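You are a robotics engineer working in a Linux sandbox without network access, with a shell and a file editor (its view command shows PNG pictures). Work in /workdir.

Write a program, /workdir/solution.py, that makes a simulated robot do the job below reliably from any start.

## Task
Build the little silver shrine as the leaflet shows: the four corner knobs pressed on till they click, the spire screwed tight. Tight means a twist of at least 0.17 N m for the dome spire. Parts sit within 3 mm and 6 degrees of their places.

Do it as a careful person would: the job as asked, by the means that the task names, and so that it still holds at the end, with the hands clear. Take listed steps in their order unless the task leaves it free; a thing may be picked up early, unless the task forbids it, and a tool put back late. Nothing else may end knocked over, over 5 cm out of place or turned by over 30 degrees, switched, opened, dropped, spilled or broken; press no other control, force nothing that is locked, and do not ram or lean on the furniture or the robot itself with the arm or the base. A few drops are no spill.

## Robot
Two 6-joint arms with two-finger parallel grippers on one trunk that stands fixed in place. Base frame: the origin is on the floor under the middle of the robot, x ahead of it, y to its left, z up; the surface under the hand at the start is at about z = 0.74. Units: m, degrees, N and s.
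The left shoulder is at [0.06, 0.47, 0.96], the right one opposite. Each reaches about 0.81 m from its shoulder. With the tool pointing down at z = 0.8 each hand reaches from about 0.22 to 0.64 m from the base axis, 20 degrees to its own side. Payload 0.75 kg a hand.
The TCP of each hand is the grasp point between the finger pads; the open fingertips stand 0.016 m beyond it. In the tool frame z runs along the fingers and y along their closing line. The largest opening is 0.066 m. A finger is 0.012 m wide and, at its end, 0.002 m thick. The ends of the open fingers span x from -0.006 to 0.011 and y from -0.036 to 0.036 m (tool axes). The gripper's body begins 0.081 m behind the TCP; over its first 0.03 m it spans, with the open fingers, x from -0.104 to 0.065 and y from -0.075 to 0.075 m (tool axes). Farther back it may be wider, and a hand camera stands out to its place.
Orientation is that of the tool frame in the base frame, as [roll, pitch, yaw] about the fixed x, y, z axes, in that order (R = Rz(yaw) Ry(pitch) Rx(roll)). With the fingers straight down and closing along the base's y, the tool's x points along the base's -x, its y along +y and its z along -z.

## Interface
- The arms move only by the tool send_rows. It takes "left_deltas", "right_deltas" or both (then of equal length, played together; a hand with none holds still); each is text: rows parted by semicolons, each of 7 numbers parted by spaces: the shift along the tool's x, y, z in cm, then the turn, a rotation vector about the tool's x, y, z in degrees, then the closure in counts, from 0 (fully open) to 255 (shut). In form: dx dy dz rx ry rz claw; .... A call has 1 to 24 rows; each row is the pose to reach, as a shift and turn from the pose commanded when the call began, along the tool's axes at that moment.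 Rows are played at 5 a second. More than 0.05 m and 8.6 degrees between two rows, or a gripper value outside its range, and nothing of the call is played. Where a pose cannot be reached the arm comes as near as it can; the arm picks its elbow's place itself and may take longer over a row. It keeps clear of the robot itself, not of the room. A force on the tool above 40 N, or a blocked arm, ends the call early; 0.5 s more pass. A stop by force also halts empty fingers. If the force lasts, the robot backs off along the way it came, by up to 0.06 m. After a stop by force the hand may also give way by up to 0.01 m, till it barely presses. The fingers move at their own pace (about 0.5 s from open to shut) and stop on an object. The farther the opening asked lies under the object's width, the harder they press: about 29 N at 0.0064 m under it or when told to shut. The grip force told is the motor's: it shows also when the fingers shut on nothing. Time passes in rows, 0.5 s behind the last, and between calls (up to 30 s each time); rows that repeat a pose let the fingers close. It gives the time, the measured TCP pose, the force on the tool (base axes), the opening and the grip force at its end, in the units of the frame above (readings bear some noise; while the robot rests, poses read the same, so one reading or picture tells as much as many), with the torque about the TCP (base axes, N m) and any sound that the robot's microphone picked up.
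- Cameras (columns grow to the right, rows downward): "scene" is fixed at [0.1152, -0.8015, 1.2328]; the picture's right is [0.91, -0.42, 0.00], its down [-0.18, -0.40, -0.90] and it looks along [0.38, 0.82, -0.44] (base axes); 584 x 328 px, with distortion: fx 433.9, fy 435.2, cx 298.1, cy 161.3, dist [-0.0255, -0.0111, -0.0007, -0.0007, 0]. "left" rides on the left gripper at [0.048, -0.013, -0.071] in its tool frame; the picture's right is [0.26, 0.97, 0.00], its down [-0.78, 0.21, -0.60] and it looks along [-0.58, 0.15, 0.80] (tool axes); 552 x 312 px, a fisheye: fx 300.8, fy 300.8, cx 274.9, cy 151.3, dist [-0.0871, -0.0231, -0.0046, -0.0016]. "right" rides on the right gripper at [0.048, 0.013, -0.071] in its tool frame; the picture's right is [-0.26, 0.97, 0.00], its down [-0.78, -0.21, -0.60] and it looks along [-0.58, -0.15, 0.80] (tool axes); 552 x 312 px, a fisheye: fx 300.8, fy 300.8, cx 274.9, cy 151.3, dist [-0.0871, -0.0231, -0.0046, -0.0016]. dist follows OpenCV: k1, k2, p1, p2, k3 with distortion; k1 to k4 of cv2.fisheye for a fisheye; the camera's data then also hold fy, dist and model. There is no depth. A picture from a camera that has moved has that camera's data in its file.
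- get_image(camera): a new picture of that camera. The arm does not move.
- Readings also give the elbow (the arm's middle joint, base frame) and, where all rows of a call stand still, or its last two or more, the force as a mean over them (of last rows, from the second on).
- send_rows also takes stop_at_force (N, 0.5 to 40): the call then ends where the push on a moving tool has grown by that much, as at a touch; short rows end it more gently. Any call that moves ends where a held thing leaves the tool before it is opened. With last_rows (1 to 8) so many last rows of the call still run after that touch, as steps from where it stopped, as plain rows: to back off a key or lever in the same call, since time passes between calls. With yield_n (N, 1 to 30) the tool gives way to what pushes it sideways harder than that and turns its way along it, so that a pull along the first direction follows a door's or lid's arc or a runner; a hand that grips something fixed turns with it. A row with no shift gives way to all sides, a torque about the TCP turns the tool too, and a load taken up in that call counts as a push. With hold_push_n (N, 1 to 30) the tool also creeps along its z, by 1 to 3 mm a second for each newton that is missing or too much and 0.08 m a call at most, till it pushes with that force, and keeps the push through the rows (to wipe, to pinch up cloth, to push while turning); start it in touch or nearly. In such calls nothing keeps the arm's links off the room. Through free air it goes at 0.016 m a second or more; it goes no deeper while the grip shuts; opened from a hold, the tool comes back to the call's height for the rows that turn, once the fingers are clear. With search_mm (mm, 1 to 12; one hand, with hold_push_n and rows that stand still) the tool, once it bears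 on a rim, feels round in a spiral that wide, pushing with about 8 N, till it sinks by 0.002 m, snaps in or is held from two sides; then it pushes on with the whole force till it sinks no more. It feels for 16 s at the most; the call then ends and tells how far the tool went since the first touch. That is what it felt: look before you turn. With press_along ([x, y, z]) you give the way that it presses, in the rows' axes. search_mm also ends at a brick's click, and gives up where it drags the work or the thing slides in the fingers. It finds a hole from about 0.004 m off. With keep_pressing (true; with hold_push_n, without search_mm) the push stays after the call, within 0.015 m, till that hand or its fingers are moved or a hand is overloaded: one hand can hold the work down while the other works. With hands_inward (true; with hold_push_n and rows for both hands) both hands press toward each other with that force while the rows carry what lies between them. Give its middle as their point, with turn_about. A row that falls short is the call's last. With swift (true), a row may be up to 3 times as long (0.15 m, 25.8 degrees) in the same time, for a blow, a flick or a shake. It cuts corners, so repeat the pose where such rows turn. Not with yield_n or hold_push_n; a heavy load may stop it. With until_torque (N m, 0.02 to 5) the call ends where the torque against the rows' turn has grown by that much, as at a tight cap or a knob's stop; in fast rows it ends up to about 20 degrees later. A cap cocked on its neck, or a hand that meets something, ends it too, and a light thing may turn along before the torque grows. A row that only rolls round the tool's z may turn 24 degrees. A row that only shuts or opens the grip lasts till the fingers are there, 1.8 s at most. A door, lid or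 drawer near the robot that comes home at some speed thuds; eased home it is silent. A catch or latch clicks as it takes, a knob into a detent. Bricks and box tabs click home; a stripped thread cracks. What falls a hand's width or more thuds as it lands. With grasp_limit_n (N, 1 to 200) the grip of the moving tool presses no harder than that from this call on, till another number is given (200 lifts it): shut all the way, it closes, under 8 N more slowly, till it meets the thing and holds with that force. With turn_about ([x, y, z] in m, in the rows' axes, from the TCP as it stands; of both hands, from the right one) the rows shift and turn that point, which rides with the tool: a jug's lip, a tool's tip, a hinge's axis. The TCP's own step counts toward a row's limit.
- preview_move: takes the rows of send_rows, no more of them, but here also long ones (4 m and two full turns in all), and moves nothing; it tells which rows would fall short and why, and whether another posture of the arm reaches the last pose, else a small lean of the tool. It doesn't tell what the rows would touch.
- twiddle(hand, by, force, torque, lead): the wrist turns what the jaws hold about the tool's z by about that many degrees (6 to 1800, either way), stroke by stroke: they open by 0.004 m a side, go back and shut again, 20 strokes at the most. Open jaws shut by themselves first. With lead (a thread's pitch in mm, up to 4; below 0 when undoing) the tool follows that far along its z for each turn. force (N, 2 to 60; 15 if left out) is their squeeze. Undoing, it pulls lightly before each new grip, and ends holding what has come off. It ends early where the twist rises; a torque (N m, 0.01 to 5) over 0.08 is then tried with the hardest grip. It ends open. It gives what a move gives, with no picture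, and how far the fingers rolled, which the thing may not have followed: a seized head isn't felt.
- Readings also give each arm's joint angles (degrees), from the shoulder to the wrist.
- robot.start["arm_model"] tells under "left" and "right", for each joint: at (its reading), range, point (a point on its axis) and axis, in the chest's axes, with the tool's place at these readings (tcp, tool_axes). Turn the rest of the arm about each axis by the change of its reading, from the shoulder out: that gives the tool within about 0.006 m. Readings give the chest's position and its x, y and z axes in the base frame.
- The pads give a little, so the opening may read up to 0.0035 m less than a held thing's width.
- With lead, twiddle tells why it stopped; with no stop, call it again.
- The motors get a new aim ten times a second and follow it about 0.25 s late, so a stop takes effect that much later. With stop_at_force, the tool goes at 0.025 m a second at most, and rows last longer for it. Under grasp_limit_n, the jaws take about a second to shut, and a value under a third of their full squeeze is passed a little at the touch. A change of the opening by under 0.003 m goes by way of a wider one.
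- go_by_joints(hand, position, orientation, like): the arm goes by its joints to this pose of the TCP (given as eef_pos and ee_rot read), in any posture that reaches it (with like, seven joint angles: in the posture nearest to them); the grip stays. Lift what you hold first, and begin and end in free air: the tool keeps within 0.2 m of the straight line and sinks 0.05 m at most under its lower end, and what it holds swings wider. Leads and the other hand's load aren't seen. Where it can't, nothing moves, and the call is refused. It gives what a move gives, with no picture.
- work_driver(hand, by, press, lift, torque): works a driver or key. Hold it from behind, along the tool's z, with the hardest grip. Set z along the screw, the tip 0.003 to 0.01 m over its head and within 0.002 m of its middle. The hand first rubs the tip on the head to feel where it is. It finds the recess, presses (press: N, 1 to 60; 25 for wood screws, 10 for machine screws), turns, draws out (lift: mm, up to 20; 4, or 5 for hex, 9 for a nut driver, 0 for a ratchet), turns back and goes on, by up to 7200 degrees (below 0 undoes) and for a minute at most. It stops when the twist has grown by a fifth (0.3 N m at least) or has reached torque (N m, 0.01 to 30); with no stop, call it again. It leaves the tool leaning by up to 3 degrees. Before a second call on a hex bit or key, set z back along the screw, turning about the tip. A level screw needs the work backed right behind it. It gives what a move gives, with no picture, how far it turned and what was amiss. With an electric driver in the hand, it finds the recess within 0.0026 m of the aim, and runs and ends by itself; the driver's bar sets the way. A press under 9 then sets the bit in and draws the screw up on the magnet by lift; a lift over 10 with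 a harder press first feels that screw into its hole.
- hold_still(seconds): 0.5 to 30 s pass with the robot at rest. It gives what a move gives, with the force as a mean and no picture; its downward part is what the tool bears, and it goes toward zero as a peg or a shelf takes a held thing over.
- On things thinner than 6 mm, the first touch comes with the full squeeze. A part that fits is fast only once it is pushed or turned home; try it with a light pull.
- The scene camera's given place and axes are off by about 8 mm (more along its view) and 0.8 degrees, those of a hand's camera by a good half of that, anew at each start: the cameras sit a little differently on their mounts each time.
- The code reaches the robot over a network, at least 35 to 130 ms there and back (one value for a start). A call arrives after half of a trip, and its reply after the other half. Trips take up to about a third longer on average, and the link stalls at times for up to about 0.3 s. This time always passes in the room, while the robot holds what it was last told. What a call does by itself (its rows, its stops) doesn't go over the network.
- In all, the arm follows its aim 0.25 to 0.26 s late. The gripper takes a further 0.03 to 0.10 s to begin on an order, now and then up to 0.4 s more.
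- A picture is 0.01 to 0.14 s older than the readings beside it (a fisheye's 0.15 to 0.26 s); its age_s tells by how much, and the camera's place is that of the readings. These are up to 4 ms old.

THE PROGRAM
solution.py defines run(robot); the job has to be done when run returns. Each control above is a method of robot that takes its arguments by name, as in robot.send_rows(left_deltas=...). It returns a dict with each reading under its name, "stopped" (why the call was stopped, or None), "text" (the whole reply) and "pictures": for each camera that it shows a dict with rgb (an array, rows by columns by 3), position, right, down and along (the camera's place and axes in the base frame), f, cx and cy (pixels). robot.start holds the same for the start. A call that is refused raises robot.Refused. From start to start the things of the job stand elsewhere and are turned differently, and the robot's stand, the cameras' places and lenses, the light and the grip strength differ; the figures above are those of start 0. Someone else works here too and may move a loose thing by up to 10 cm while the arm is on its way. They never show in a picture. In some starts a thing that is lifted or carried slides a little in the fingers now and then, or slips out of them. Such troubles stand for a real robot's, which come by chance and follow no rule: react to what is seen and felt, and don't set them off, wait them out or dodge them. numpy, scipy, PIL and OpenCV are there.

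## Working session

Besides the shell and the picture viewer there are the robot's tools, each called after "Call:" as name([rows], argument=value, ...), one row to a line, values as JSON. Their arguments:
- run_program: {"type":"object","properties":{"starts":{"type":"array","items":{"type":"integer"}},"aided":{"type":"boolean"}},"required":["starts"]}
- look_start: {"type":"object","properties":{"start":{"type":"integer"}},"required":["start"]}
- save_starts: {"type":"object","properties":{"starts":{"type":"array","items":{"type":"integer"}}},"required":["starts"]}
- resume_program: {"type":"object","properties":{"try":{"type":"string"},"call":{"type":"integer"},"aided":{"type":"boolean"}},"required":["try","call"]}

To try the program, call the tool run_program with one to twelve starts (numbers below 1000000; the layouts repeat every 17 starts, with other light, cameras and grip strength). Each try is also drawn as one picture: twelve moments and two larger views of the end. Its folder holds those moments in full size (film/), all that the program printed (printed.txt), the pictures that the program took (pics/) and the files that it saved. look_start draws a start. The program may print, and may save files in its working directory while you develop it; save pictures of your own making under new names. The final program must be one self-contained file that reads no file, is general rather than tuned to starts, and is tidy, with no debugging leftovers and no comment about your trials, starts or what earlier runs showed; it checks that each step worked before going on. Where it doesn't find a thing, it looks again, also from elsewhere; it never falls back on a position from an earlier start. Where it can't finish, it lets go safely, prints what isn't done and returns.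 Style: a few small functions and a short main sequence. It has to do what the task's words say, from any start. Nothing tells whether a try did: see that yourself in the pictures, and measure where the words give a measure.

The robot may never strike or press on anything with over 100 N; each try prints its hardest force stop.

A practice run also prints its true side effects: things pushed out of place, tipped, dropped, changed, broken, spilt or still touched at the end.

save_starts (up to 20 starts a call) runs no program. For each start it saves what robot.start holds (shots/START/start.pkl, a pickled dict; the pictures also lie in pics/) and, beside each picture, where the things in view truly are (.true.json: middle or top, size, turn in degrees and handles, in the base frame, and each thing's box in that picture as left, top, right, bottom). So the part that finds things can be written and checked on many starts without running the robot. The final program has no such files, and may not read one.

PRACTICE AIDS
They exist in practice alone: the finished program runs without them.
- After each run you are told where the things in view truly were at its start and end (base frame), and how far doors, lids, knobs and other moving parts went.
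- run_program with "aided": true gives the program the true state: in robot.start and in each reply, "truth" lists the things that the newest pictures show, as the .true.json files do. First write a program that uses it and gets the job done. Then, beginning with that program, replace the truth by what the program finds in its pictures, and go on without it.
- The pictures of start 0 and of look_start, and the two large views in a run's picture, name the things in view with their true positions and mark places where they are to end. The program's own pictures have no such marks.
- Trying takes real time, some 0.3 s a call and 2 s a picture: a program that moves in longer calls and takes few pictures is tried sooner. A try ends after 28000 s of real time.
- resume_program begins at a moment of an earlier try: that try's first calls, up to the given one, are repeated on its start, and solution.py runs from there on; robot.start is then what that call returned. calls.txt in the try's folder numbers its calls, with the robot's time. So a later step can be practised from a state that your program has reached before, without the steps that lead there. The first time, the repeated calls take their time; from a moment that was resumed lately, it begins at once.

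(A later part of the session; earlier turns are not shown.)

```bash
cd /workdir; cat build.py; cat hook.py
```

```text
import sys,glob
# build.py [extra files...]  -> solution.py (src/[a-y]*.py + extras) ; also lib.py without extras
base=''.join(open(f).read() for f in sorted(glob.glob('/workdir/src/[a-y]_*.py')))
open('/workdir/lib.py','w').write(base)
if len(sys.argv)>1 and sys.argv[1]=='lib':sys.exit()
open('/workdir/solution.py','w').write(base+''.join('\n'+open(f).read() for f in sys.argv[1:]))

# ---- development only
import pickle, time, sys, traceback, functools
np.set_printoptions(precision=2, suppress=True, linewidth=220)
LOG = []; DEV = open('dev.txt', 'w'); U6 = np.repeat([MM, DEG], 3); STATE = dict(truth=[], t=0, n=0, quiet=0)
KINDS = {k.name.split()[-1]: k for k in LARGEST_FIRST}
SHAPES = {id(k.shape): k.name for k in LARGEST_FIRST + [RING_HOLDER, PANEL.holder, RAILING.holder]}
def say(*a): print('[%d]' % STATE['n'], *a, file=DEV, flush=True)
def vec(T): return np.r_[T[:3,3]/MM, turn_of(T)/DEG]
def extra(r): return [l for l in r['text'].split('\n') if l and not l.startswith(('left_','right_','chest','time_s','left j','right j','truth','stops so far','stopped in'))]
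def tag(name, **kw): LOG.append(dict(call='tag', name=name, n=STATE['n'], **kw))
def slim(r, n):
    r = dict(r); r['pictures'] = {k: dict(v) for k, v in r.get('pictures', {}).items()}
    for k, v in r['pictures'].items(): cv2.imwrite('p%04d_%s.png' % (n, k), np.asarray(v.pop('rgb'), np.uint8)[..., ::-1])
    return r
class Tap:
    def __init__(s, robot): s.robot = robot; s.start = robot.start; s.Refused = robot.Refused; LOG.append(dict(call='start', n=0, reply=slim(robot.start, 0)))
    def __getattr__(s, name):
        def call(**kw):
            STATE['n'] += 1; n = STATE['n']
            r = getattr(s.robot, name)(**kw); LOG.append(dict(call=name, n=n, args=kw, reply=slim(r, n)))
            if 'truth' in r and name == 'get_image': STATE['truth'] = r['truth']
            if 'time_s' in r: STATE['t'] = r['time_s']; STATE['reply'] = r
            e = extra(r)
            if name != 'get_image' and (e or r.get('stopped')): say('      #', name, r.get('stopped'), e)
            return r
        return call
def force(arm): return np.array(STATE['reply'][arm.side + '_contact_force'])
def twist(arm): return np.array(STATE['reply'][arm.side + '_wrist_torque'])
def true_of(kind, near):
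    T = [t for t in STATE['truth'] if KINDS.get(t['name'].split()[-1]) is kind]
    if T: t = min(T, key=lambda t: length(np.array(t['centre']) - near)); return 'TRUE %s y%s t%s' % (t['centre'], t['yaw'], t['tilt'])
    return ''
def wrap(name, before=None, after=None, owner=None):
    f = getattr(owner, name) if owner else globals()[name]
    @functools.wraps(f)
    def g(*a, **k):
        c = before(*a, **k) if before else None; t = time.process_time()
        try: r = f(*a, **k)
        except Exception as e:
            if not getattr(e, 'said', 0): say('!! in', name, repr(e)); e.said = 1; isinstance(e, Trouble) or say(traceback.format_exc())
            raise
        STATE['dt'] = time.process_time() - t
        if after: after(r, c, *a, **k)
        return r
    setattr(owner, name, g) if owner else globals().__setitem__(name, g)
def _looked(p, c, self):
    LOG[-1].update(side=self.side, q=self.q, opening=self.opening, offsets=self.offsets, base=self.base_error, mount=self.mount); p.n = STATE['n']
wrap('look', after=_looked, owner=Arm)
_Fit = Fit
class Fit(_Fit):
    def __init__(s, picture, shape, guess, *a, **k):
        _Fit.__init__(s, picture, shape, guess, *a, **k); who = sys._getframe(1).f_code.co_name
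        if who not in ('<listcomp>', 'sight_plinth', 'edges_shown'):
            tag('fit', who=who, kind=SHAPES.get(id(shape)), guess=guess, pose=s.pose, pic=getattr(picture, 'n', 0), score=s.score, seen=s.seen)
            say('    %s %s %.2f %.2f' % (who, SHAPES.get(id(shape)), s.score, s.seen), step_to(guess, s.pose)/U6)
def snapshot(bench):
    key = lambda k: [PANEL.holder, RAILING.holder, RING_HOLDER].index(k)
    return dict(n=STATE['n'], parts=[(p.kind.name, p.pose, p.place) for p in bench.parts], holders=[(key(h.kind), h.pose) for h in bench.holders], board=bench.board, easel=bench.easel, ends=bench.easel_ends, surveys=bench.surveys,
                unparked=[a.side for a in bench.unparked], arms=[(a.shoulder, a.offsets, a.base_error, a.mount, a.claw, a.aim, a.sounds) for a in bench.arms])
def checkpoint(bench, label): tag('checkpoint', label=label, state=snapshot(bench))
def _stock(r, c, bench):
    say('STOCK t=%.0f cpu %.0f' % (STATE['t'], STATE['dt']), len(bench.parts), 'board', bench.board.ravel()/MM, 'easel', bench.easel*[1, 1000], bench.easel_ends/MM)
    for a in bench.arms: say('  ', a.side, a.offsets/DEG, a.base_error/MM, step_to(nominal_mount(a.sign), a.mount)/U6)
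    for p in bench.parts: say('  ', p.kind.name, apply(p.pose, (p.kind.low + p.kind.high)/2).round(3).tolist(), 'tilt %.0f yaw %.0f' % (np.arccos(p.pose[2,2].clip(-1, 1))/DEG, np.arctan2(p.pose[1,0], p.pose[0,0])/DEG), 'built' if p.place is not None else '')
class Enough(Exception): pass
def _before_stock(b):
    STATE['stocks'] = STATE.get('stocks', 0) + 1; checkpoint(b, 'stock')
    if STATE['stocks'] > MOST_STOCKS: raise Enough()
    tag('survey')
MOST_STOCKS = 6
wrap('take_stock', before=_before_stock, after=_stock)
wrap('sight_plinth', after=lambda r, c, *a: say('  plinth', vec(r[0]), np.array([f.score for p, f in r[1]])))
def _move(bench, m):
    checkpoint(bench, m.part.kind.name); T = m.part.pose @ m.grasp.tool
    say('== %s %s %s from' % (m.part.kind.name, m.arm.side, 'down' if m.goal.base is None else 'onto ' + m.goal.base.kind.name), (m.part.at/MM).round(), 'to', (m.goal.pose[:3,3]/MM).round(), 'cost %.1f skew %.0f lean %.0f/%.0f t=%.0f cpu %.0f' % (m.cost, m.grasp.skew/DEG, np.arccos(-m.grasp.tool[2,2])/DEG, np.arccos(min(1, -T[2,2]))/DEG, STATE['t'], STATE['dt']))
wrap('next_move'); wrap('carry_out', before=_move); wrap('set_in'); wrap('pick'); wrap('see_base'); wrap('best_spin'); wrap('click_knobs')
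wrap('see_loose', after=lambda r, c, b, part, p: say('  loose', apply(part.pose, (part.kind.low + part.kind.high)/2).round(3).tolist(), true_of(part.kind, part.at)))
wrap('see_held', after=lambda r, c, arm, p: say('  held at', apply(arm.hold, arm.grasp.point)/MM, 'open %.1f' % (arm.opening/MM)))
wrap('take_hold', before=lambda arm, part, g: part.pose @ g.entry, after=lambda r, c, arm, part, g: say('  shut %.1f' % (arm.opening/MM), step_to(c, arm.tool)/U6, force(arm)))
def _gap(name):
    def f(r, c, arm, *a, **k):
        if 'seat' in STATE and arm.load: say('    ' + name, (arm.load.at - STATE['seat'][:3,3])/MM, turn_of(arm.load.pose @ inverse(STATE['seat']))/DEG, force(arm))
    return f
for _n in ('line_up', 'dip', 'slide', 'feel_down', 'lean'): wrap(_n, after=_gap(_n), owner=Arm)
def _sink(arm, seat, f): STATE['seat'] = seat; _gap('start')(0, 0, arm)
wrap('sink', before=_sink, after=lambda r, c, arm, seat, f: say('  sink', r))
wrap('release', before=lambda b, a: STATE.pop('seat', 0)); wrap('let_go', before=lambda b, a: (STATE.pop('seat', 0), say('LET GO')))
wrap('check_seated', after=lambda r, c, b, arm, part: say('  seated', apply(part.pose, (part.kind.low + part.kind.high)/2).round(3).tolist(), true_of(part.kind, part.at), true_of(PLINTH, part.at)))
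wrap('screw_tight', before=lambda b: (checkpoint(b, 'screw'), say('== screw t=%.0f' % STATE['t'])))
def _measure(r, c, b):
    def yaw(k): return [t['yaw'] for t in STATE['reply'].get('truth', []) if k in t['name']][:1]
    if not MEASURE: return
    arm = b.builder; spire, grasp = STATE['screw']; say('== measure')
    for _ in range(3):
        straddle(arm, spire, grasp); m = apply(arm.tool, grasp.pads) - apply(spire.pose, grasp.point)
        if length(m[:2]) < 1.2*MM and -3*MM < m[2] < 1.5*MM: break
    arm.set_opening(0); arm.lean(9); q0 = arm.q[5]
    for k in range(14):
        arm.play([arm.aim + 1.0 * DEG * ROLL] * 3)
        say('  step %d q5 %.1f lag %.2f tz %.2f Fz %.1f' % (k, (arm.q[5] - q0) / DEG, (arm.aim - arm.q)[5] / DEG, twist(arm)[2], force(arm)[2]), yaw('spire'), yaw('roof'))
        if twist(arm)[2] > .3: break
    arm.lean(0); arm.set_opening(FULL_OPENING); arm.slide(backed(arm.tool, 0.02), arm.within_reach(backed(arm.tool, 0.06)))
MEASURE = False
wrap('centre_on_spire', after=lambda r, c, b, arm, spire: STATE.update(screw=(spire, r)))
wrap('screw_tight', after=_measure)
wrap('straddle', after=lambda r, c, arm, part, g: say('  straddled', (apply(arm.tool, g.pads) - apply(part.pose @ g.entry, g.pads))/MM))
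wrap('tighten', before=lambda b, arm: len(LOG), after=lambda r, c, b, arm: say('  tighten F%.0f %.2f' % (arm.squeeze, b.spare_twist), '%.1f o %.1f' % (arm.q[5]/DEG, arm.opening/MM), arm.tool[:3,3]/MM, ' '.join('%.0f' % (100 * l['reply'][arm.side + '_wrist_torque'][2]) for l in LOG[c:] if 'reply' in l)))
wrap('turn_to_flats', before=lambda arm, g: len(LOG), after=lambda r, c, arm, g: say('  flats', '%.1f' % (arm.q[5]/DEG), [l['reply'][arm.side + '_gripper_width'] for l in LOG[c:] if 'reply' in l][1::3]))
wrap('roll', after=lambda r, c, arm, *a, **k: say('  roll', '%.1f' % (arm.q[5]/DEG), arm.tool[:3,3]/MM, force(arm), twist(arm), 'open %.1f' % (arm.opening/MM), k))
wrap('draw_near', before=lambda b: say('== drag', vec(b.plinth.pose)), after=lambda r, c, b: say('  dragged', vec(b.plinth.pose), b.builder.distance(b.plinth.at), true_of(PLINTH, b.plinth.at)))
wrap('lift', before=lambda arm: arm.load.pose, after=lambda r, c, arm: say('  lifted', step_to(c, arm.load.pose)/U6))
wrap('heave', before=lambda arm, *a: arm.load.pose, after=lambda r, c, arm, *a: say('  heave', step_to(c, arm.load.pose)/U6, force(arm), 'open %.1f' % (arm.opening/MM)), owner=Arm)
wrap('stand', before=lambda b, a: (STATE.pop('seat', 0), say('== stand')), after=lambda r, c, b, a: say('  stood', apply(a.load.pose, (a.load.kind.low + a.load.kind.high)/2).round(3).tolist(), np.arccos(a.load.pose[2,2])/DEG, true_of(a.load.kind, a.load.at)))
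wrap('look_closer', before=lambda b, k: say('== closer', k.name))
wrap('press_again', before=lambda b, p: say('== regrip', p.kind.name))
_plan_way = plan_way
def plan_way(bench, arm, goal):
    try: return _plan_way(bench, arm, goal)
    except Trouble:
        say('!! no way'); tag('noway', state=snapshot(bench), side=arm.side, q=arm.q, hold=arm.hold, load=arm.load and bench.parts.index(arm.load), goal=goal, opening=arm.opening); raise
def restore(bench, st):
    bench.parts = [Part(KINDS[n.split()[-1]], np.array(p), None if pl is None else np.array(pl)) for n, p, pl in st['parts']]
    bench.holders = [Part([PANEL.holder, RAILING.holder, RING_HOLDER][k], np.array(p)) for k, p in st['holders']]
    bench.board, bench.easel, bench.surveys = np.array(st['board']), np.array(st['easel']), st['surveys']; bench.unparked = [a for a in bench.arms if a.side in st['unparked']]
    bench.easel_ends = np.array(st.get('ends', [-.6, .3]))
    for a, (sh, off, be, mo, claw, aim, sounds) in zip(bench.arms, st['arms']):
        a.shoulder, a.offsets, a.base_error, a.mount, a.claw, a.aim, a.sounds = np.array(sh), np.array(off), np.array(be), np.array(mo), claw, None if aim is None else np.array(aim), sounds
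_run = run
def run(robot):
    t = time.process_time()
    try: _run(Tap(robot))
    except Enough: print('dev stop')
    finally:
        print('cpu', round(time.process_time() - t), 'calls', STATE['n'], 't', STATE['t']); say('END t=%.0f' % STATE['t']); pickle.dump(LOG, open('log.pkl', 'wb'))
```

```bash
cd /workdir; cat src/k_handling.py
```

```text
# ---------------------------------------------------------------- handling

CLEAR = {"gold": 0.6, "silver": 0.35}
NEARBY = [shift(step * MM) for step in (0 * Z, *ring(2.7, 0, corners=6), *ring(5.5, 0, corners=10))]


def see_loose(bench, part, picture):
    """Puts a loose part's pose right by a close picture, trying the like ways in which it may rest, and then all.

    Metal mirrors what is around it; so at last it is sought by its edges alone.
    """
    def fit_from(guess, reach):
        upright, lying = guess[2, 2] > 0.998, guess[2, 2] < 0.5
        turns = (1, 1, 3) if upright else (0.3, 0.3, 12) if lying else (8, 8, 3)
        fit = Fit(picture, kind.shape, guess, slack(6, 6, 2, *turns), reach, screens=bench.screens(part), shaded=True)
        return (fit.score + 0.05 * upright) * min(1, fit.seen / 0.4), fit.pose

    kind = part.kind
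    others = [] if kind.holder else list(rests(bench, kind, part.middle))
    alike = [part.pose] + [pose for pose in others if pose[:3, 2] @ part.pose[:3, 2] > 0.7
                           and (kind.round or abs(pose[:3, 0] @ part.pose[:3, 0]) > 0.995)]
    searches = [(alike, 20), ([part.pose] + others, 20), ([step @ pose for pose in alike for step in NEARBY], 0)]
    for guesses, reach in searches[1 if part.lying else 0:2 if kind.flat else 3]:
        score, pose = max((fit_from(guess, reach) for guess in guesses), key=lambda entry: entry[0])
        if score > max(CLEAR[kind.shape.colour], 0.45 if reach else 0.5):
            part.pose = pose
            return
    raise Trouble(f"the {kind.name} is not where it was")


def look_closer(bench, kind):
    """Takes a close picture of each loose part of a kind, as it may rest otherwise than it seemed to from afar."""
    for part in bench.loose(kind):
        arm = min(bench.arms, key=lambda arm: arm.distance(part.at))
        for picture in circle(bench, arm, part.middle):
            with suppress(Trouble):
                see_loose(bench, part, picture)
                part.pose = bench.dropped(kind, part.pose)
                break


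def by_beads(picture, roof, screens):
    """The roof's pose near a guess at which the gold beads round its edge lie on the picture's yellow spots."""
    logs = np.log(picture.rgb + np.float32(6))
    fine, coarse = (cv2.GaussianBlur(logs[..., 0] - logs[..., 2], (0, 0), blur) for blur in (1, 3))
    spots, view = (fine - coarse).clip(-0.1, 0.1) * picture.free, inverse(picture.pose)
    beads = BEADS[~hidden(screens, picture.pose[:3, 3], apply(roof, BEADS))]
    if not len(beads):
        return roof
    steps = np.stack(np.meshgrid(*[np.arange(-7, 7.1, 0.5)] * 2, 0), -1).reshape(-1, 1, 3)
    poses = [nudge(roof, np.r_[rise * MM * Z, yaw * DEG * Z]) for yaw in np.linspace(-1.5, 1.5, 5) for rise in (-2, 0, 2)]
    scores = np.array([sample(spots, picture.project(apply(view, apply(pose, beads) + steps * MM))).sum(1)
                       for pose in poses]) - 0.01 * length(steps[:, 0]) ** 2
    pose, step = np.unravel_index(scores.argmax(), scores.shape)
    return shift(steps[step, 0] * MM) @ poses[pose]


def see_base(bench, base, picture, again=False):
    """Puts the pose of the shrine or of a holder right by a picture, if it is in view."""
    guess, spreads, reach = ((base.pose, slack(1, 1, 1, 0.4, 0.4, 0.6), 0) if again else
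                             (righted(base.pose), slack(4, 4, 2, 0.7, 0.7, 2), 12))
    screens = bench.screens(base)
    fit = Fit(picture, base.kind.shape, guess, spreads, reach, screens=screens)
    if base.kind is ROOF and fit.score < 0.85:
        beaded = Fit(picture, ROOF.shape, by_beads(picture, righted(base.pose), screens), slack(1, 1, 2, 0.7, 0.7, 0.7),
                     spreads=(2, 1.3, 1.1), screens=screens)
        fit = beaded if beaded.score > fit.score - 0.1 else fit
    if fit.seen > 0.08 and fit.score > 0.3:
        bench.update(base, fit.pose)
    elif fit.seen > 0.2:
        raise Trouble(f"the {base.kind.name} is not where it was")


def see_held(arm, picture):
    """Finds how the part sits in the fingers, where it may have slid or swung; gives the share of its edges found."""
    def fit_from(guess, *spreads, **options):
        covariance = slack(*spreads, about=pads, pose=guess)
        return Fit(picture, kind.shape, guess, covariance, camera=arm.mount, shaded=True, **options)

    def shifted_fits():
        if kind.flat:
            return [fit_from(arm.hold @ shift(aside * MM * X), 1.5, 0.7, 1.5, 0.7, 0.7, 1) for aside in range(-10, 11, 2)]
        down = -arm.tool[2, :3] * [1, 0, 1]
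        return [fit_from(shift(pads + slip * MM * down) @ turn(swing * DEG * Y) @ shift(-pads) @ arm.hold,
                         3, 1, 3, 1.5, 6, 2, reach=10, spreads=(6, 4, 3, 2, 1.3, 1.1))
                for slip, swing in [(slip, 0) for slip in range(-4, 13, 4)] + [(0, side * swing) for side in (-1, 1) for swing in (10, 25, 45)]]

    kind, pads = arm.load.kind, arm.grasp.pads
    best = fit_from(arm.hold, 1.5, 0.7, 1.5, 0.7, 2, 1)
    if best.score < (0.7 if kind.flat else 0.6):
        shifted = max(shifted_fits(), key=lambda fit: fit.score)
        best = shifted if shifted.score > best.score + 0.15 else best
    if best.score > 0.42:
        arm.hold = best.pose
    arm.load.pose = arm.tool @ arm.hold
    return best.score


def straddle(arm, part, grasp):
    """Brings the open fingers down on both sides of a part; gives how far above their place they stay.

    They come on the shoulder's arc. Where a finger lands on something, they go aside and straight down.
    """
    def height():
        return apply(arm.tool, grasp.pads)[2] - place[2]

    goal = part.pose @ grasp.entry
    place = apply(goal, grasp.pads)
    arm.slide(backed(goal, 0.02), raised(goal, 0.008))
    arm.line_up(grasp.pads, place)
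    arm.dip(grasp.pads, place[2] + 4 * MM)
    arm.play([arm.aim] * 3)
    arm.dip(grasp.pads, place[2] - 2 * MM * part.lying)
    arm.lean(0)
    onward = unit((place - apply(arm.tool, grasp.pads)) * [1, 1, 0])
    for beyond in (0, 2.5 * MM):
        if height() > 4 * MM:
            arm.slide(shift(beyond * onward + (height() + 2 * MM) * Z) @ goal)
            arm.feel_down(height())
            arm.lean(0)
    return height()


def shut(arm, grasp):
    arm.set_opening(0)
    if not grasp.fits(arm.opening):
        raise Trouble(f"the fingers missed the {grasp.kind.name}")


def take_hold(arm, part, grasp):
    if straddle(arm, part, grasp) > (7 if part.lying else 5) * MM:
        raise Trouble(f"something is in the way of the fingers at the {part.kind.name}")
    shut(arm, grasp)
    miss = apply(inverse(arm.tool) @ part.pose, grasp.point) - grasp.pads
    arm.load, arm.grasp, arm.hold = part, grasp, shift(miss * [1, 0, 1]) @ inverse(grasp.tool)


def lift(arm):
    """Raises the held part clear of its holder or of the ground."""
    part, height = arm.load, arm.load.at[2] + 0.018
    for _ in range(4):
        arm.lean(0)
        if arm.joints_for(arm.tool)[2] < 55 * DEG:
            arm.heave(arm.hold[:3, 3], 0.016)
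        else:
            arm.slide(raised(arm.tool, 0.024), pace=0.006)
        if not arm.grasp.fits(arm.opening):
            raise Trouble(f"the {part.kind.name} slipped out")
        if part.at[2] > height:
            return
    arm.load = None
    raise Trouble(f"the {part.kind.name} is stuck")


def pick(bench, move):
    """Lifts a part, unless it turns out to lie otherwise than the move was planned for."""
    arm, part, believed = move.arm, move.part, move.part.pose
    arm.preset(move.grasp.wide)
    travel(bench, arm, backed(part.pose @ move.grasp.entry, HOVER))
    see_loose(bench, part, arm.look())
    change, resting = step_to(believed, part.pose), bench.dropped(part.kind, part.pose)
    height = bench.gaps(arm, resting @ move.grasp.entry, move.grasp.wide, bench.others(part))[1]
    if length(change[:3]) > 8 * MM or length(change[3:]) > 8 * DEG or height < -bench.leeway - 2 * MM:
        part.pose = resting
        return False
    take_hold(arm, part, move.grasp)
    lift(arm)
    if see_held(arm, arm.look()) < 0.5 and part.kind.flat:
        stand(bench, arm)
    return True


def best_spin(bench, arm, part, grasp, goal):
    """The part's handiest spin at the goal, as it sits in the fingers or else as it was meant to."""
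    for tool in (inverse(arm.hold), grasp.tool) if arm.load else (grasp.tool,):
        costs = put_costs(bench, arm, Grasp(part.kind, tool, grasp.pads), goal, bench.others(part))
        costs = costs if part.kind.round else costs[::12]
        if costs.min() < np.inf:
            return SPINS[costs.argmin() * 24 // len(costs)]
    raise Trouble(f"there is no room to set the {part.kind.name} down")


def stand(bench, arm):
    """Rests the held plate's tab on the board and eases the grip for a moment, which sets it upright in the fingers."""
    part, grasp, points = arm.load, arm.grasp, bench.others(arm.load)
    goal = min(map(Goal, free_spots(bench, part, SPINS[:12:2])), default=None,
               key=lambda goal: put_costs(bench, arm, grasp, goal, points).min())
    if goal is None:
        raise Trouble("there is no free spot on the board")
    tool = goal.pose @ best_spin(bench, arm, part, grasp, goal) @ inverse(arm.hold)
    travel(bench, arm, raised(tool, 0.035))
    arm.slide(raised(tool, 0.016))
    arm.dip(arm.hold[:3, 3], TRAY_TOP - 8 * MM)
    arm.lean(0)
    level = part.pose @ turn(np.arctan2(*part.pose[2, [0, 2]]) * Y)
    arm.set_opening(part.kind.width + 4 * MM)
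    arm.dip(grasp.pads, TRAY_TOP + part.kind.grip_height)
    arm.lean(0)
    arm.set_opening(0)
    foot = apply(inverse(arm.tool), level[:3, 3] * [1, 1, 0] + TRAY_TOP * Z) * [1, 0, 1]
    arm.hold = shift(foot) @ turn(turn_of(inverse(arm.tool) @ level @ inverse(arm.hold)) * Y) @ shift(-arm.hold[:3, 3]) @ arm.hold
    lift(arm)
    see_held(arm, arm.look())


def release(bench, arm):
    """Opens the fingers as far as there is room, and draws them back."""
    part, grasp = arm.load, arm.grasp
    arm.load = None
    arm.lean(0 if part.kind is KNOB else 1.5, grasp.pads)
    roomy = bench.gaps(arm, arm.tool, grasp.wide, bench.others(part))[0].min() > 2 * MM
    arm.set_opening(grasp.wide if roomy else grasp.ajar)
    arm.slide(backed(arm.tool, 0.025), arm.within_reach(backed(arm.tool, HOVER)))


def put_down(bench, arm, pose):
    """Stands the held part on the board."""
    part = arm.load
    travel(bench, arm, raised(pose @ inverse(arm.hold), 0.03))
    see_held(arm, arm.look())
    goal = bench.check_room(arm, pose @ inverse(arm.hold))
    arm.slide(raised(goal, 0.005))
    arm.dip(arm.grasp.pads, apply(goal, arm.grasp.pads)[2] - MM)
    arm.lean(3, arm.grasp.pads)
    pose = shift((part.at - pose[:3, 3]) * [1, 1, 0]) @ pose
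    release(bench, arm)
    part.pose = pose


def sink(arm, seat, feelers):
    """Lowers the held part to its seat, touching down a little aside where it does not go in; tells whether it got there.

    A part that touches down too early has slid in the fingers.
    """
    def gap():
        return arm.load.at[2] - seat[2, 3]

    kind = arm.load.kind
    for aside in feelers:
        entry, foot = shift(aside + kind.depth * Z) @ seat, arm.hold[:3, 3]
        if gap() < kind.depth + 4 * MM:
            arm.slide(raised(entry, 6 * MM) @ inverse(arm.hold), pace=0.004)
        arm.line_up(foot, entry[:3, 3])
        arm.dip(foot, entry[2, 3] - 4 * MM)
        before = np.inf
        while 2 * MM < gap() < before - 5 * MM:
            before = gap()
            arm.feel_down(before - MM)
        if gap() < min(kind.depth / 2, (3.5 if kind is ROOF else 5) * MM):
            arm.lean(5, foot)
            return length(arm.load.at - seat[:3, 3]) < 7 * MM
        if gap() > kind.depth + 2 * MM:
            arm.load.pose = raised(arm.load.pose, kind.depth - gap())
            arm.hold = inverse(arm.tool) @ arm.load.pose
    return False


def click(arm, snaps):
    """Presses the held knob, harder and harder, till more than so many snaps have been heard; tells whether they were."""
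    for force in (8, 12):
        if arm.sounds.count("snap") == snaps:
            arm.lean(force, arm.hold[:3, 3])
    return arm.sounds.count("snap") > snaps


def set_in(bench, arm, base, place):
    """Fits the held part to its place on the shrine or on a holder."""
    def above(height):
        return raised(base.pose @ place, kind.depth + height) @ inverse(arm.hold)

    kind, snaps = arm.load.kind, arm.sounds.count("snap")
    for radius in (1.8, 2.4, 3.2):
        travel(bench, arm, above(0.025))
        for height in (0.009, None):
            picture = arm.look()
            if not kind.flat:
                see_held(arm, picture)
            see_base(bench, base, picture, again=not height)
            bench.check_room(arm, above(-kind.depth))
            if height:
                arm.slide(above(height))
        feelers = np.vstack([0 * Z, ring(radius * MM, 0, corners=6)[[0, 3, 1, 4, 2, 5]]])
        if sink(arm, base.pose @ place, feelers) and (kind is not KNOB or click(arm, snaps)):
            return
        arm.slide(raised(arm.tool, above(0.006)[2, 3] - arm.tool[2, 3]), arm.within_reach(above(0.025)), pace=0.005)
        if kind.flat:
            stand(bench, arm)
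    raise Trouble(f"the {kind.name} would not go in")


def see_built(bench, part, picture):
    """The pose at which a picture shows a part of the shrine, if it does."""
    see_base(bench, bench.top, picture)
    fit = Fit(picture, part.kind.shape, part.pose, slack(2, 2, 1.5, 1.5, 1.5, 2), 10, screens=bench.screens(part), shaded=True)
    return fit.pose if fit.score > CLEAR[part.kind.shape.colour] and fit.seen > 0.2 else None


def check_seated(bench, arm, part):
    """Makes sure that a part stands in its place on the shrine, from other sides too if need be."""
    if all(see_built(bench, part, picture) is None for picture in chain([arm.look()], circle(bench, arm, part.middle))):
        bench.parts.remove(part)
        raise Trouble(f"the {part.kind.name} is not in its place")


def carry_out(bench, move):
    """Takes a part to its goal: a place on the shrine, a holder or a spot on the board."""
    arm, part, goal = move.arm, move.part, move.goal
    base = goal.base
    place = goal.pose if base is None else inverse(base.pose) @ goal.pose
    if part.kind is ROOF and base:
        spin = best_spin(bench, arm, part, move.grasp, goal)
        travel(bench, arm, raised(goal.pose @ spin @ move.grasp.tool, ROOF.depth + 0.01))
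        see_base(bench, base, arm.look())
    if not pick(bench, move):
        return
    place = place @ best_spin(bench, arm, part, move.grasp, goal)
    if base is None:
        return put_down(bench, arm, place)
    set_in(bench, arm, base, place)
    release(bench, arm)
    part.pose = base.pose @ place
    if base.place is not None:
        part.place = base.place @ place
        check_seated(bench, arm, part)


def draw_near(bench):
    """Drags the plinth by its centre pin to where the hand can reach the top of the shrine."""
    plinth, place = bench.plinth, CENTRE_PIN.places[0]
    move = plan_drag(bench, Part(CENTRE_PIN, plinth.pose @ place))
    if move is not NO_MOVE:
        arm, grasp = move.arm, move.grasp
        arm.preset(grasp.wide)
        travel(bench, arm, backed(move.part.pose @ grasp.entry, HOVER))
        see_base(bench, plinth, arm.look())
        move.part.pose = plinth.pose @ place
        take_hold(arm, move.part, grasp)
        arm.slide(shift((move.goal.pose[:3, 3] - move.part.at) * [1, 1, 0]) @ arm.tool, pace=0.006)
        bench.update(plinth, shift((move.part.at - apply(plinth.pose, place[:3, 3])) * [1, 1, 0]) @ plinth.pose)
        release(bench, arm)
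        plinth.pose = sight_plinth([*circle(bench, arm, plinth.middle)], [plinth.pose])[0]


def press_again(bench, knob):
    """Takes hold of a knob on its pin and presses it."""
    arm = bench.builder
    move = plan_move(bench, arm, knob, [Goal(knob.pose)], bench.others(knob), KNOB.lean)
    if move is NO_MOVE:
        raise Trouble("a corner knob cannot be reached")
    arm.preset(move.grasp.wide)
    travel(bench, arm, backed(knob.pose @ move.grasp.tool, HOVER))
    check_seated(bench, arm, knob)
    travel(bench, arm, backed(knob.pose @ move.grasp.tool, 0.025))
    seen, snaps = see_built(bench, knob, arm.look()), arm.sounds.count("snap")
    take_hold(arm, Part(KNOB, knob.pose if seen is None else seen, knob.place), move.grasp)
    click(arm, snaps)
    release(bench, arm)


def click_knobs(bench):
    """Presses the knobs once more, in turn, while any has popped off again."""
    knobs = bench.built(KNOB)
    for knob in knobs * 2:
        if bench.clicked() < len(knobs):
            press_again(bench, knob)
    if bench.clicked() < len(knobs):
        raise Trouble("a corner knob would not click")


def roll(arm, angle, pace, **options):
    """Turns the last joint alone to an angle, by pace a row; tells why it was stopped, if it was."""
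    if arm.aim is None:
        arm.take_aim()
    turns = np.linspace(0, angle - arm.aim[5], int(abs(angle - arm.aim[5]) / pace) + 2)[1:]
    return arm.send([arm.aim + by * ROLL for by in turns], **options)


def centre_on_spire(bench, arm, spire):
    """A grasp whose turning axis is the spire's, found from two opposite views; the hand ends above it."""
    pads = 10 * MM * Z
    tool = shift(SPIRE.grip_height * Z) @ turn(np.pi * Y) @ shift(-pads)
    q = arm.joints_for(righted(spire.pose) @ tool)
    arm.preset(Grasp(SPIRE, tool, pads).wide)
    travel(bench, arm, backed(arm.true_pose(q + (STROKE - q[5]) * ROLL), 0.02))
    places = []
    for angle in (STROKE, -STROKE):
        roll(arm, angle, 20 * DEG)
        arm.play([arm.aim])
        picture = arm.look()
        fit = max((Fit(picture, SPIRE.shape, step @ righted(spire.pose), slack(3, 3, 2, 0.5, 0.5, 1), shaded=True)
                   for step in NEARBY), key=lambda fit: fit.score)
        if fit.score < 0.5:
            raise Trouble("the spire is not on its stud")
        places.append(fit.pose[:3, 3])
    spire.pose = shift((np.mean(places, 0) - spire.at) * [1, 1, 0]) @ righted(spire.pose)
    q = arm.joints_for(spire.pose @ tool)
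    return Grasp(SPIRE, inverse(spire.pose) @ arm.true_pose(q + (-STROKE - q[5]) * ROLL), pads)


def turn_to_flats(arm, grasp):
    """Rolls the open fingers to where they face two of the spire's ten flats, which is where it feels narrowest."""
    angles, widths = -STROKE + np.arange(4) * FLAT / 4, []
    for angle in angles:
        roll(arm, angle, 10 * DEG)
        shut(arm, grasp)
        widths.append(arm.opening)
        arm.set_opening(grasp.ajar)
    widest = np.angle(np.fft.fft(widths)[1]) / (-2 * np.pi)
    roll(arm, -STROKE + (widest + 0.42) % 1 * FLAT, 10 * DEG)


def tighten(bench, arm):
    """Turns the held spire on in small steps, and sums up by how much its twist at rest stays above the mark.

    It ends early when the fingers slide down or a knob pops, as the roof is then no longer held firmly.
    """
    spare, most, lowest = 0, 0, arm.tool[2, 3] - 3 * MM
    while most < 0.25 and arm.q[5] < STROKE and arm.tool[2, 3] > lowest and bench.clicked() >= 4:
        arm.play([arm.aim + (1 if arm.twist > 0.7 * TIGHT else 2.5) * DEG * ROLL] * 3)
        spare = max(0, spare + arm.twist - WRIST_FRICTION - TIGHT)
        most = max(most, spare)
    bench.spare_twist += most if most > 0.05 else 0


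def screw_tight(bench):
    """Runs the spire down in strokes of the last joint till it stops, then tightens it while the knobs stay on.

    Off the spire's axis the hand would sway the shrine; too low, it would rub on the dome and feel a false twist.
    Pressing down steadies the roof, but takes up friction, of which a weak grip has little.
    """
    def centre():
        for _ in range(3):
            arm.take_aim()
            miss = apply(arm.tool, grasp.pads) - apply(spire.pose, grasp.point)
            if length(miss[:2]) < 1.2 * MM and -3 * MM < miss[2] < 1.5 * MM:
                return
            straddle(arm, spire, grasp)

    arm, spire = bench.builder, bench.built(SPIRE)[0]
    grasp, share = centre_on_spire(bench, arm, spire), 0.75
    while bench.turns_left > 0 and not bench.tight and (bench.clicked() >= 4 or not bench.spire_down):
        roll(arm, -STROKE, 20 * DEG)
        centre()
        if bench.spire_down:
            turn_to_flats(arm, grasp)
        centred = arm.q
        shut(arm, grasp)
        if bench.spire_down:
            arm.lean(np.clip(share * (arm.squeeze - 19), 1.5, 9), q=centred)
            tighten(bench, arm)
            share *= 0.65
        else:
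            arm.lean(2, q=centred)
            bench.spire_down = bool(roll(arm, STROKE, 8 * DEG, until_torque=0.08))
        bench.turns_left -= 1
        arm.lean(0, q=np.where(SHOULDER + ROLL, arm.q, centred))
        arm.set_opening(grasp.wide)
    arm.set_opening(FULL_OPENING)
    arm.slide(backed(arm.tool, 0.02), arm.within_reach(backed(arm.tool, 0.06)))
```

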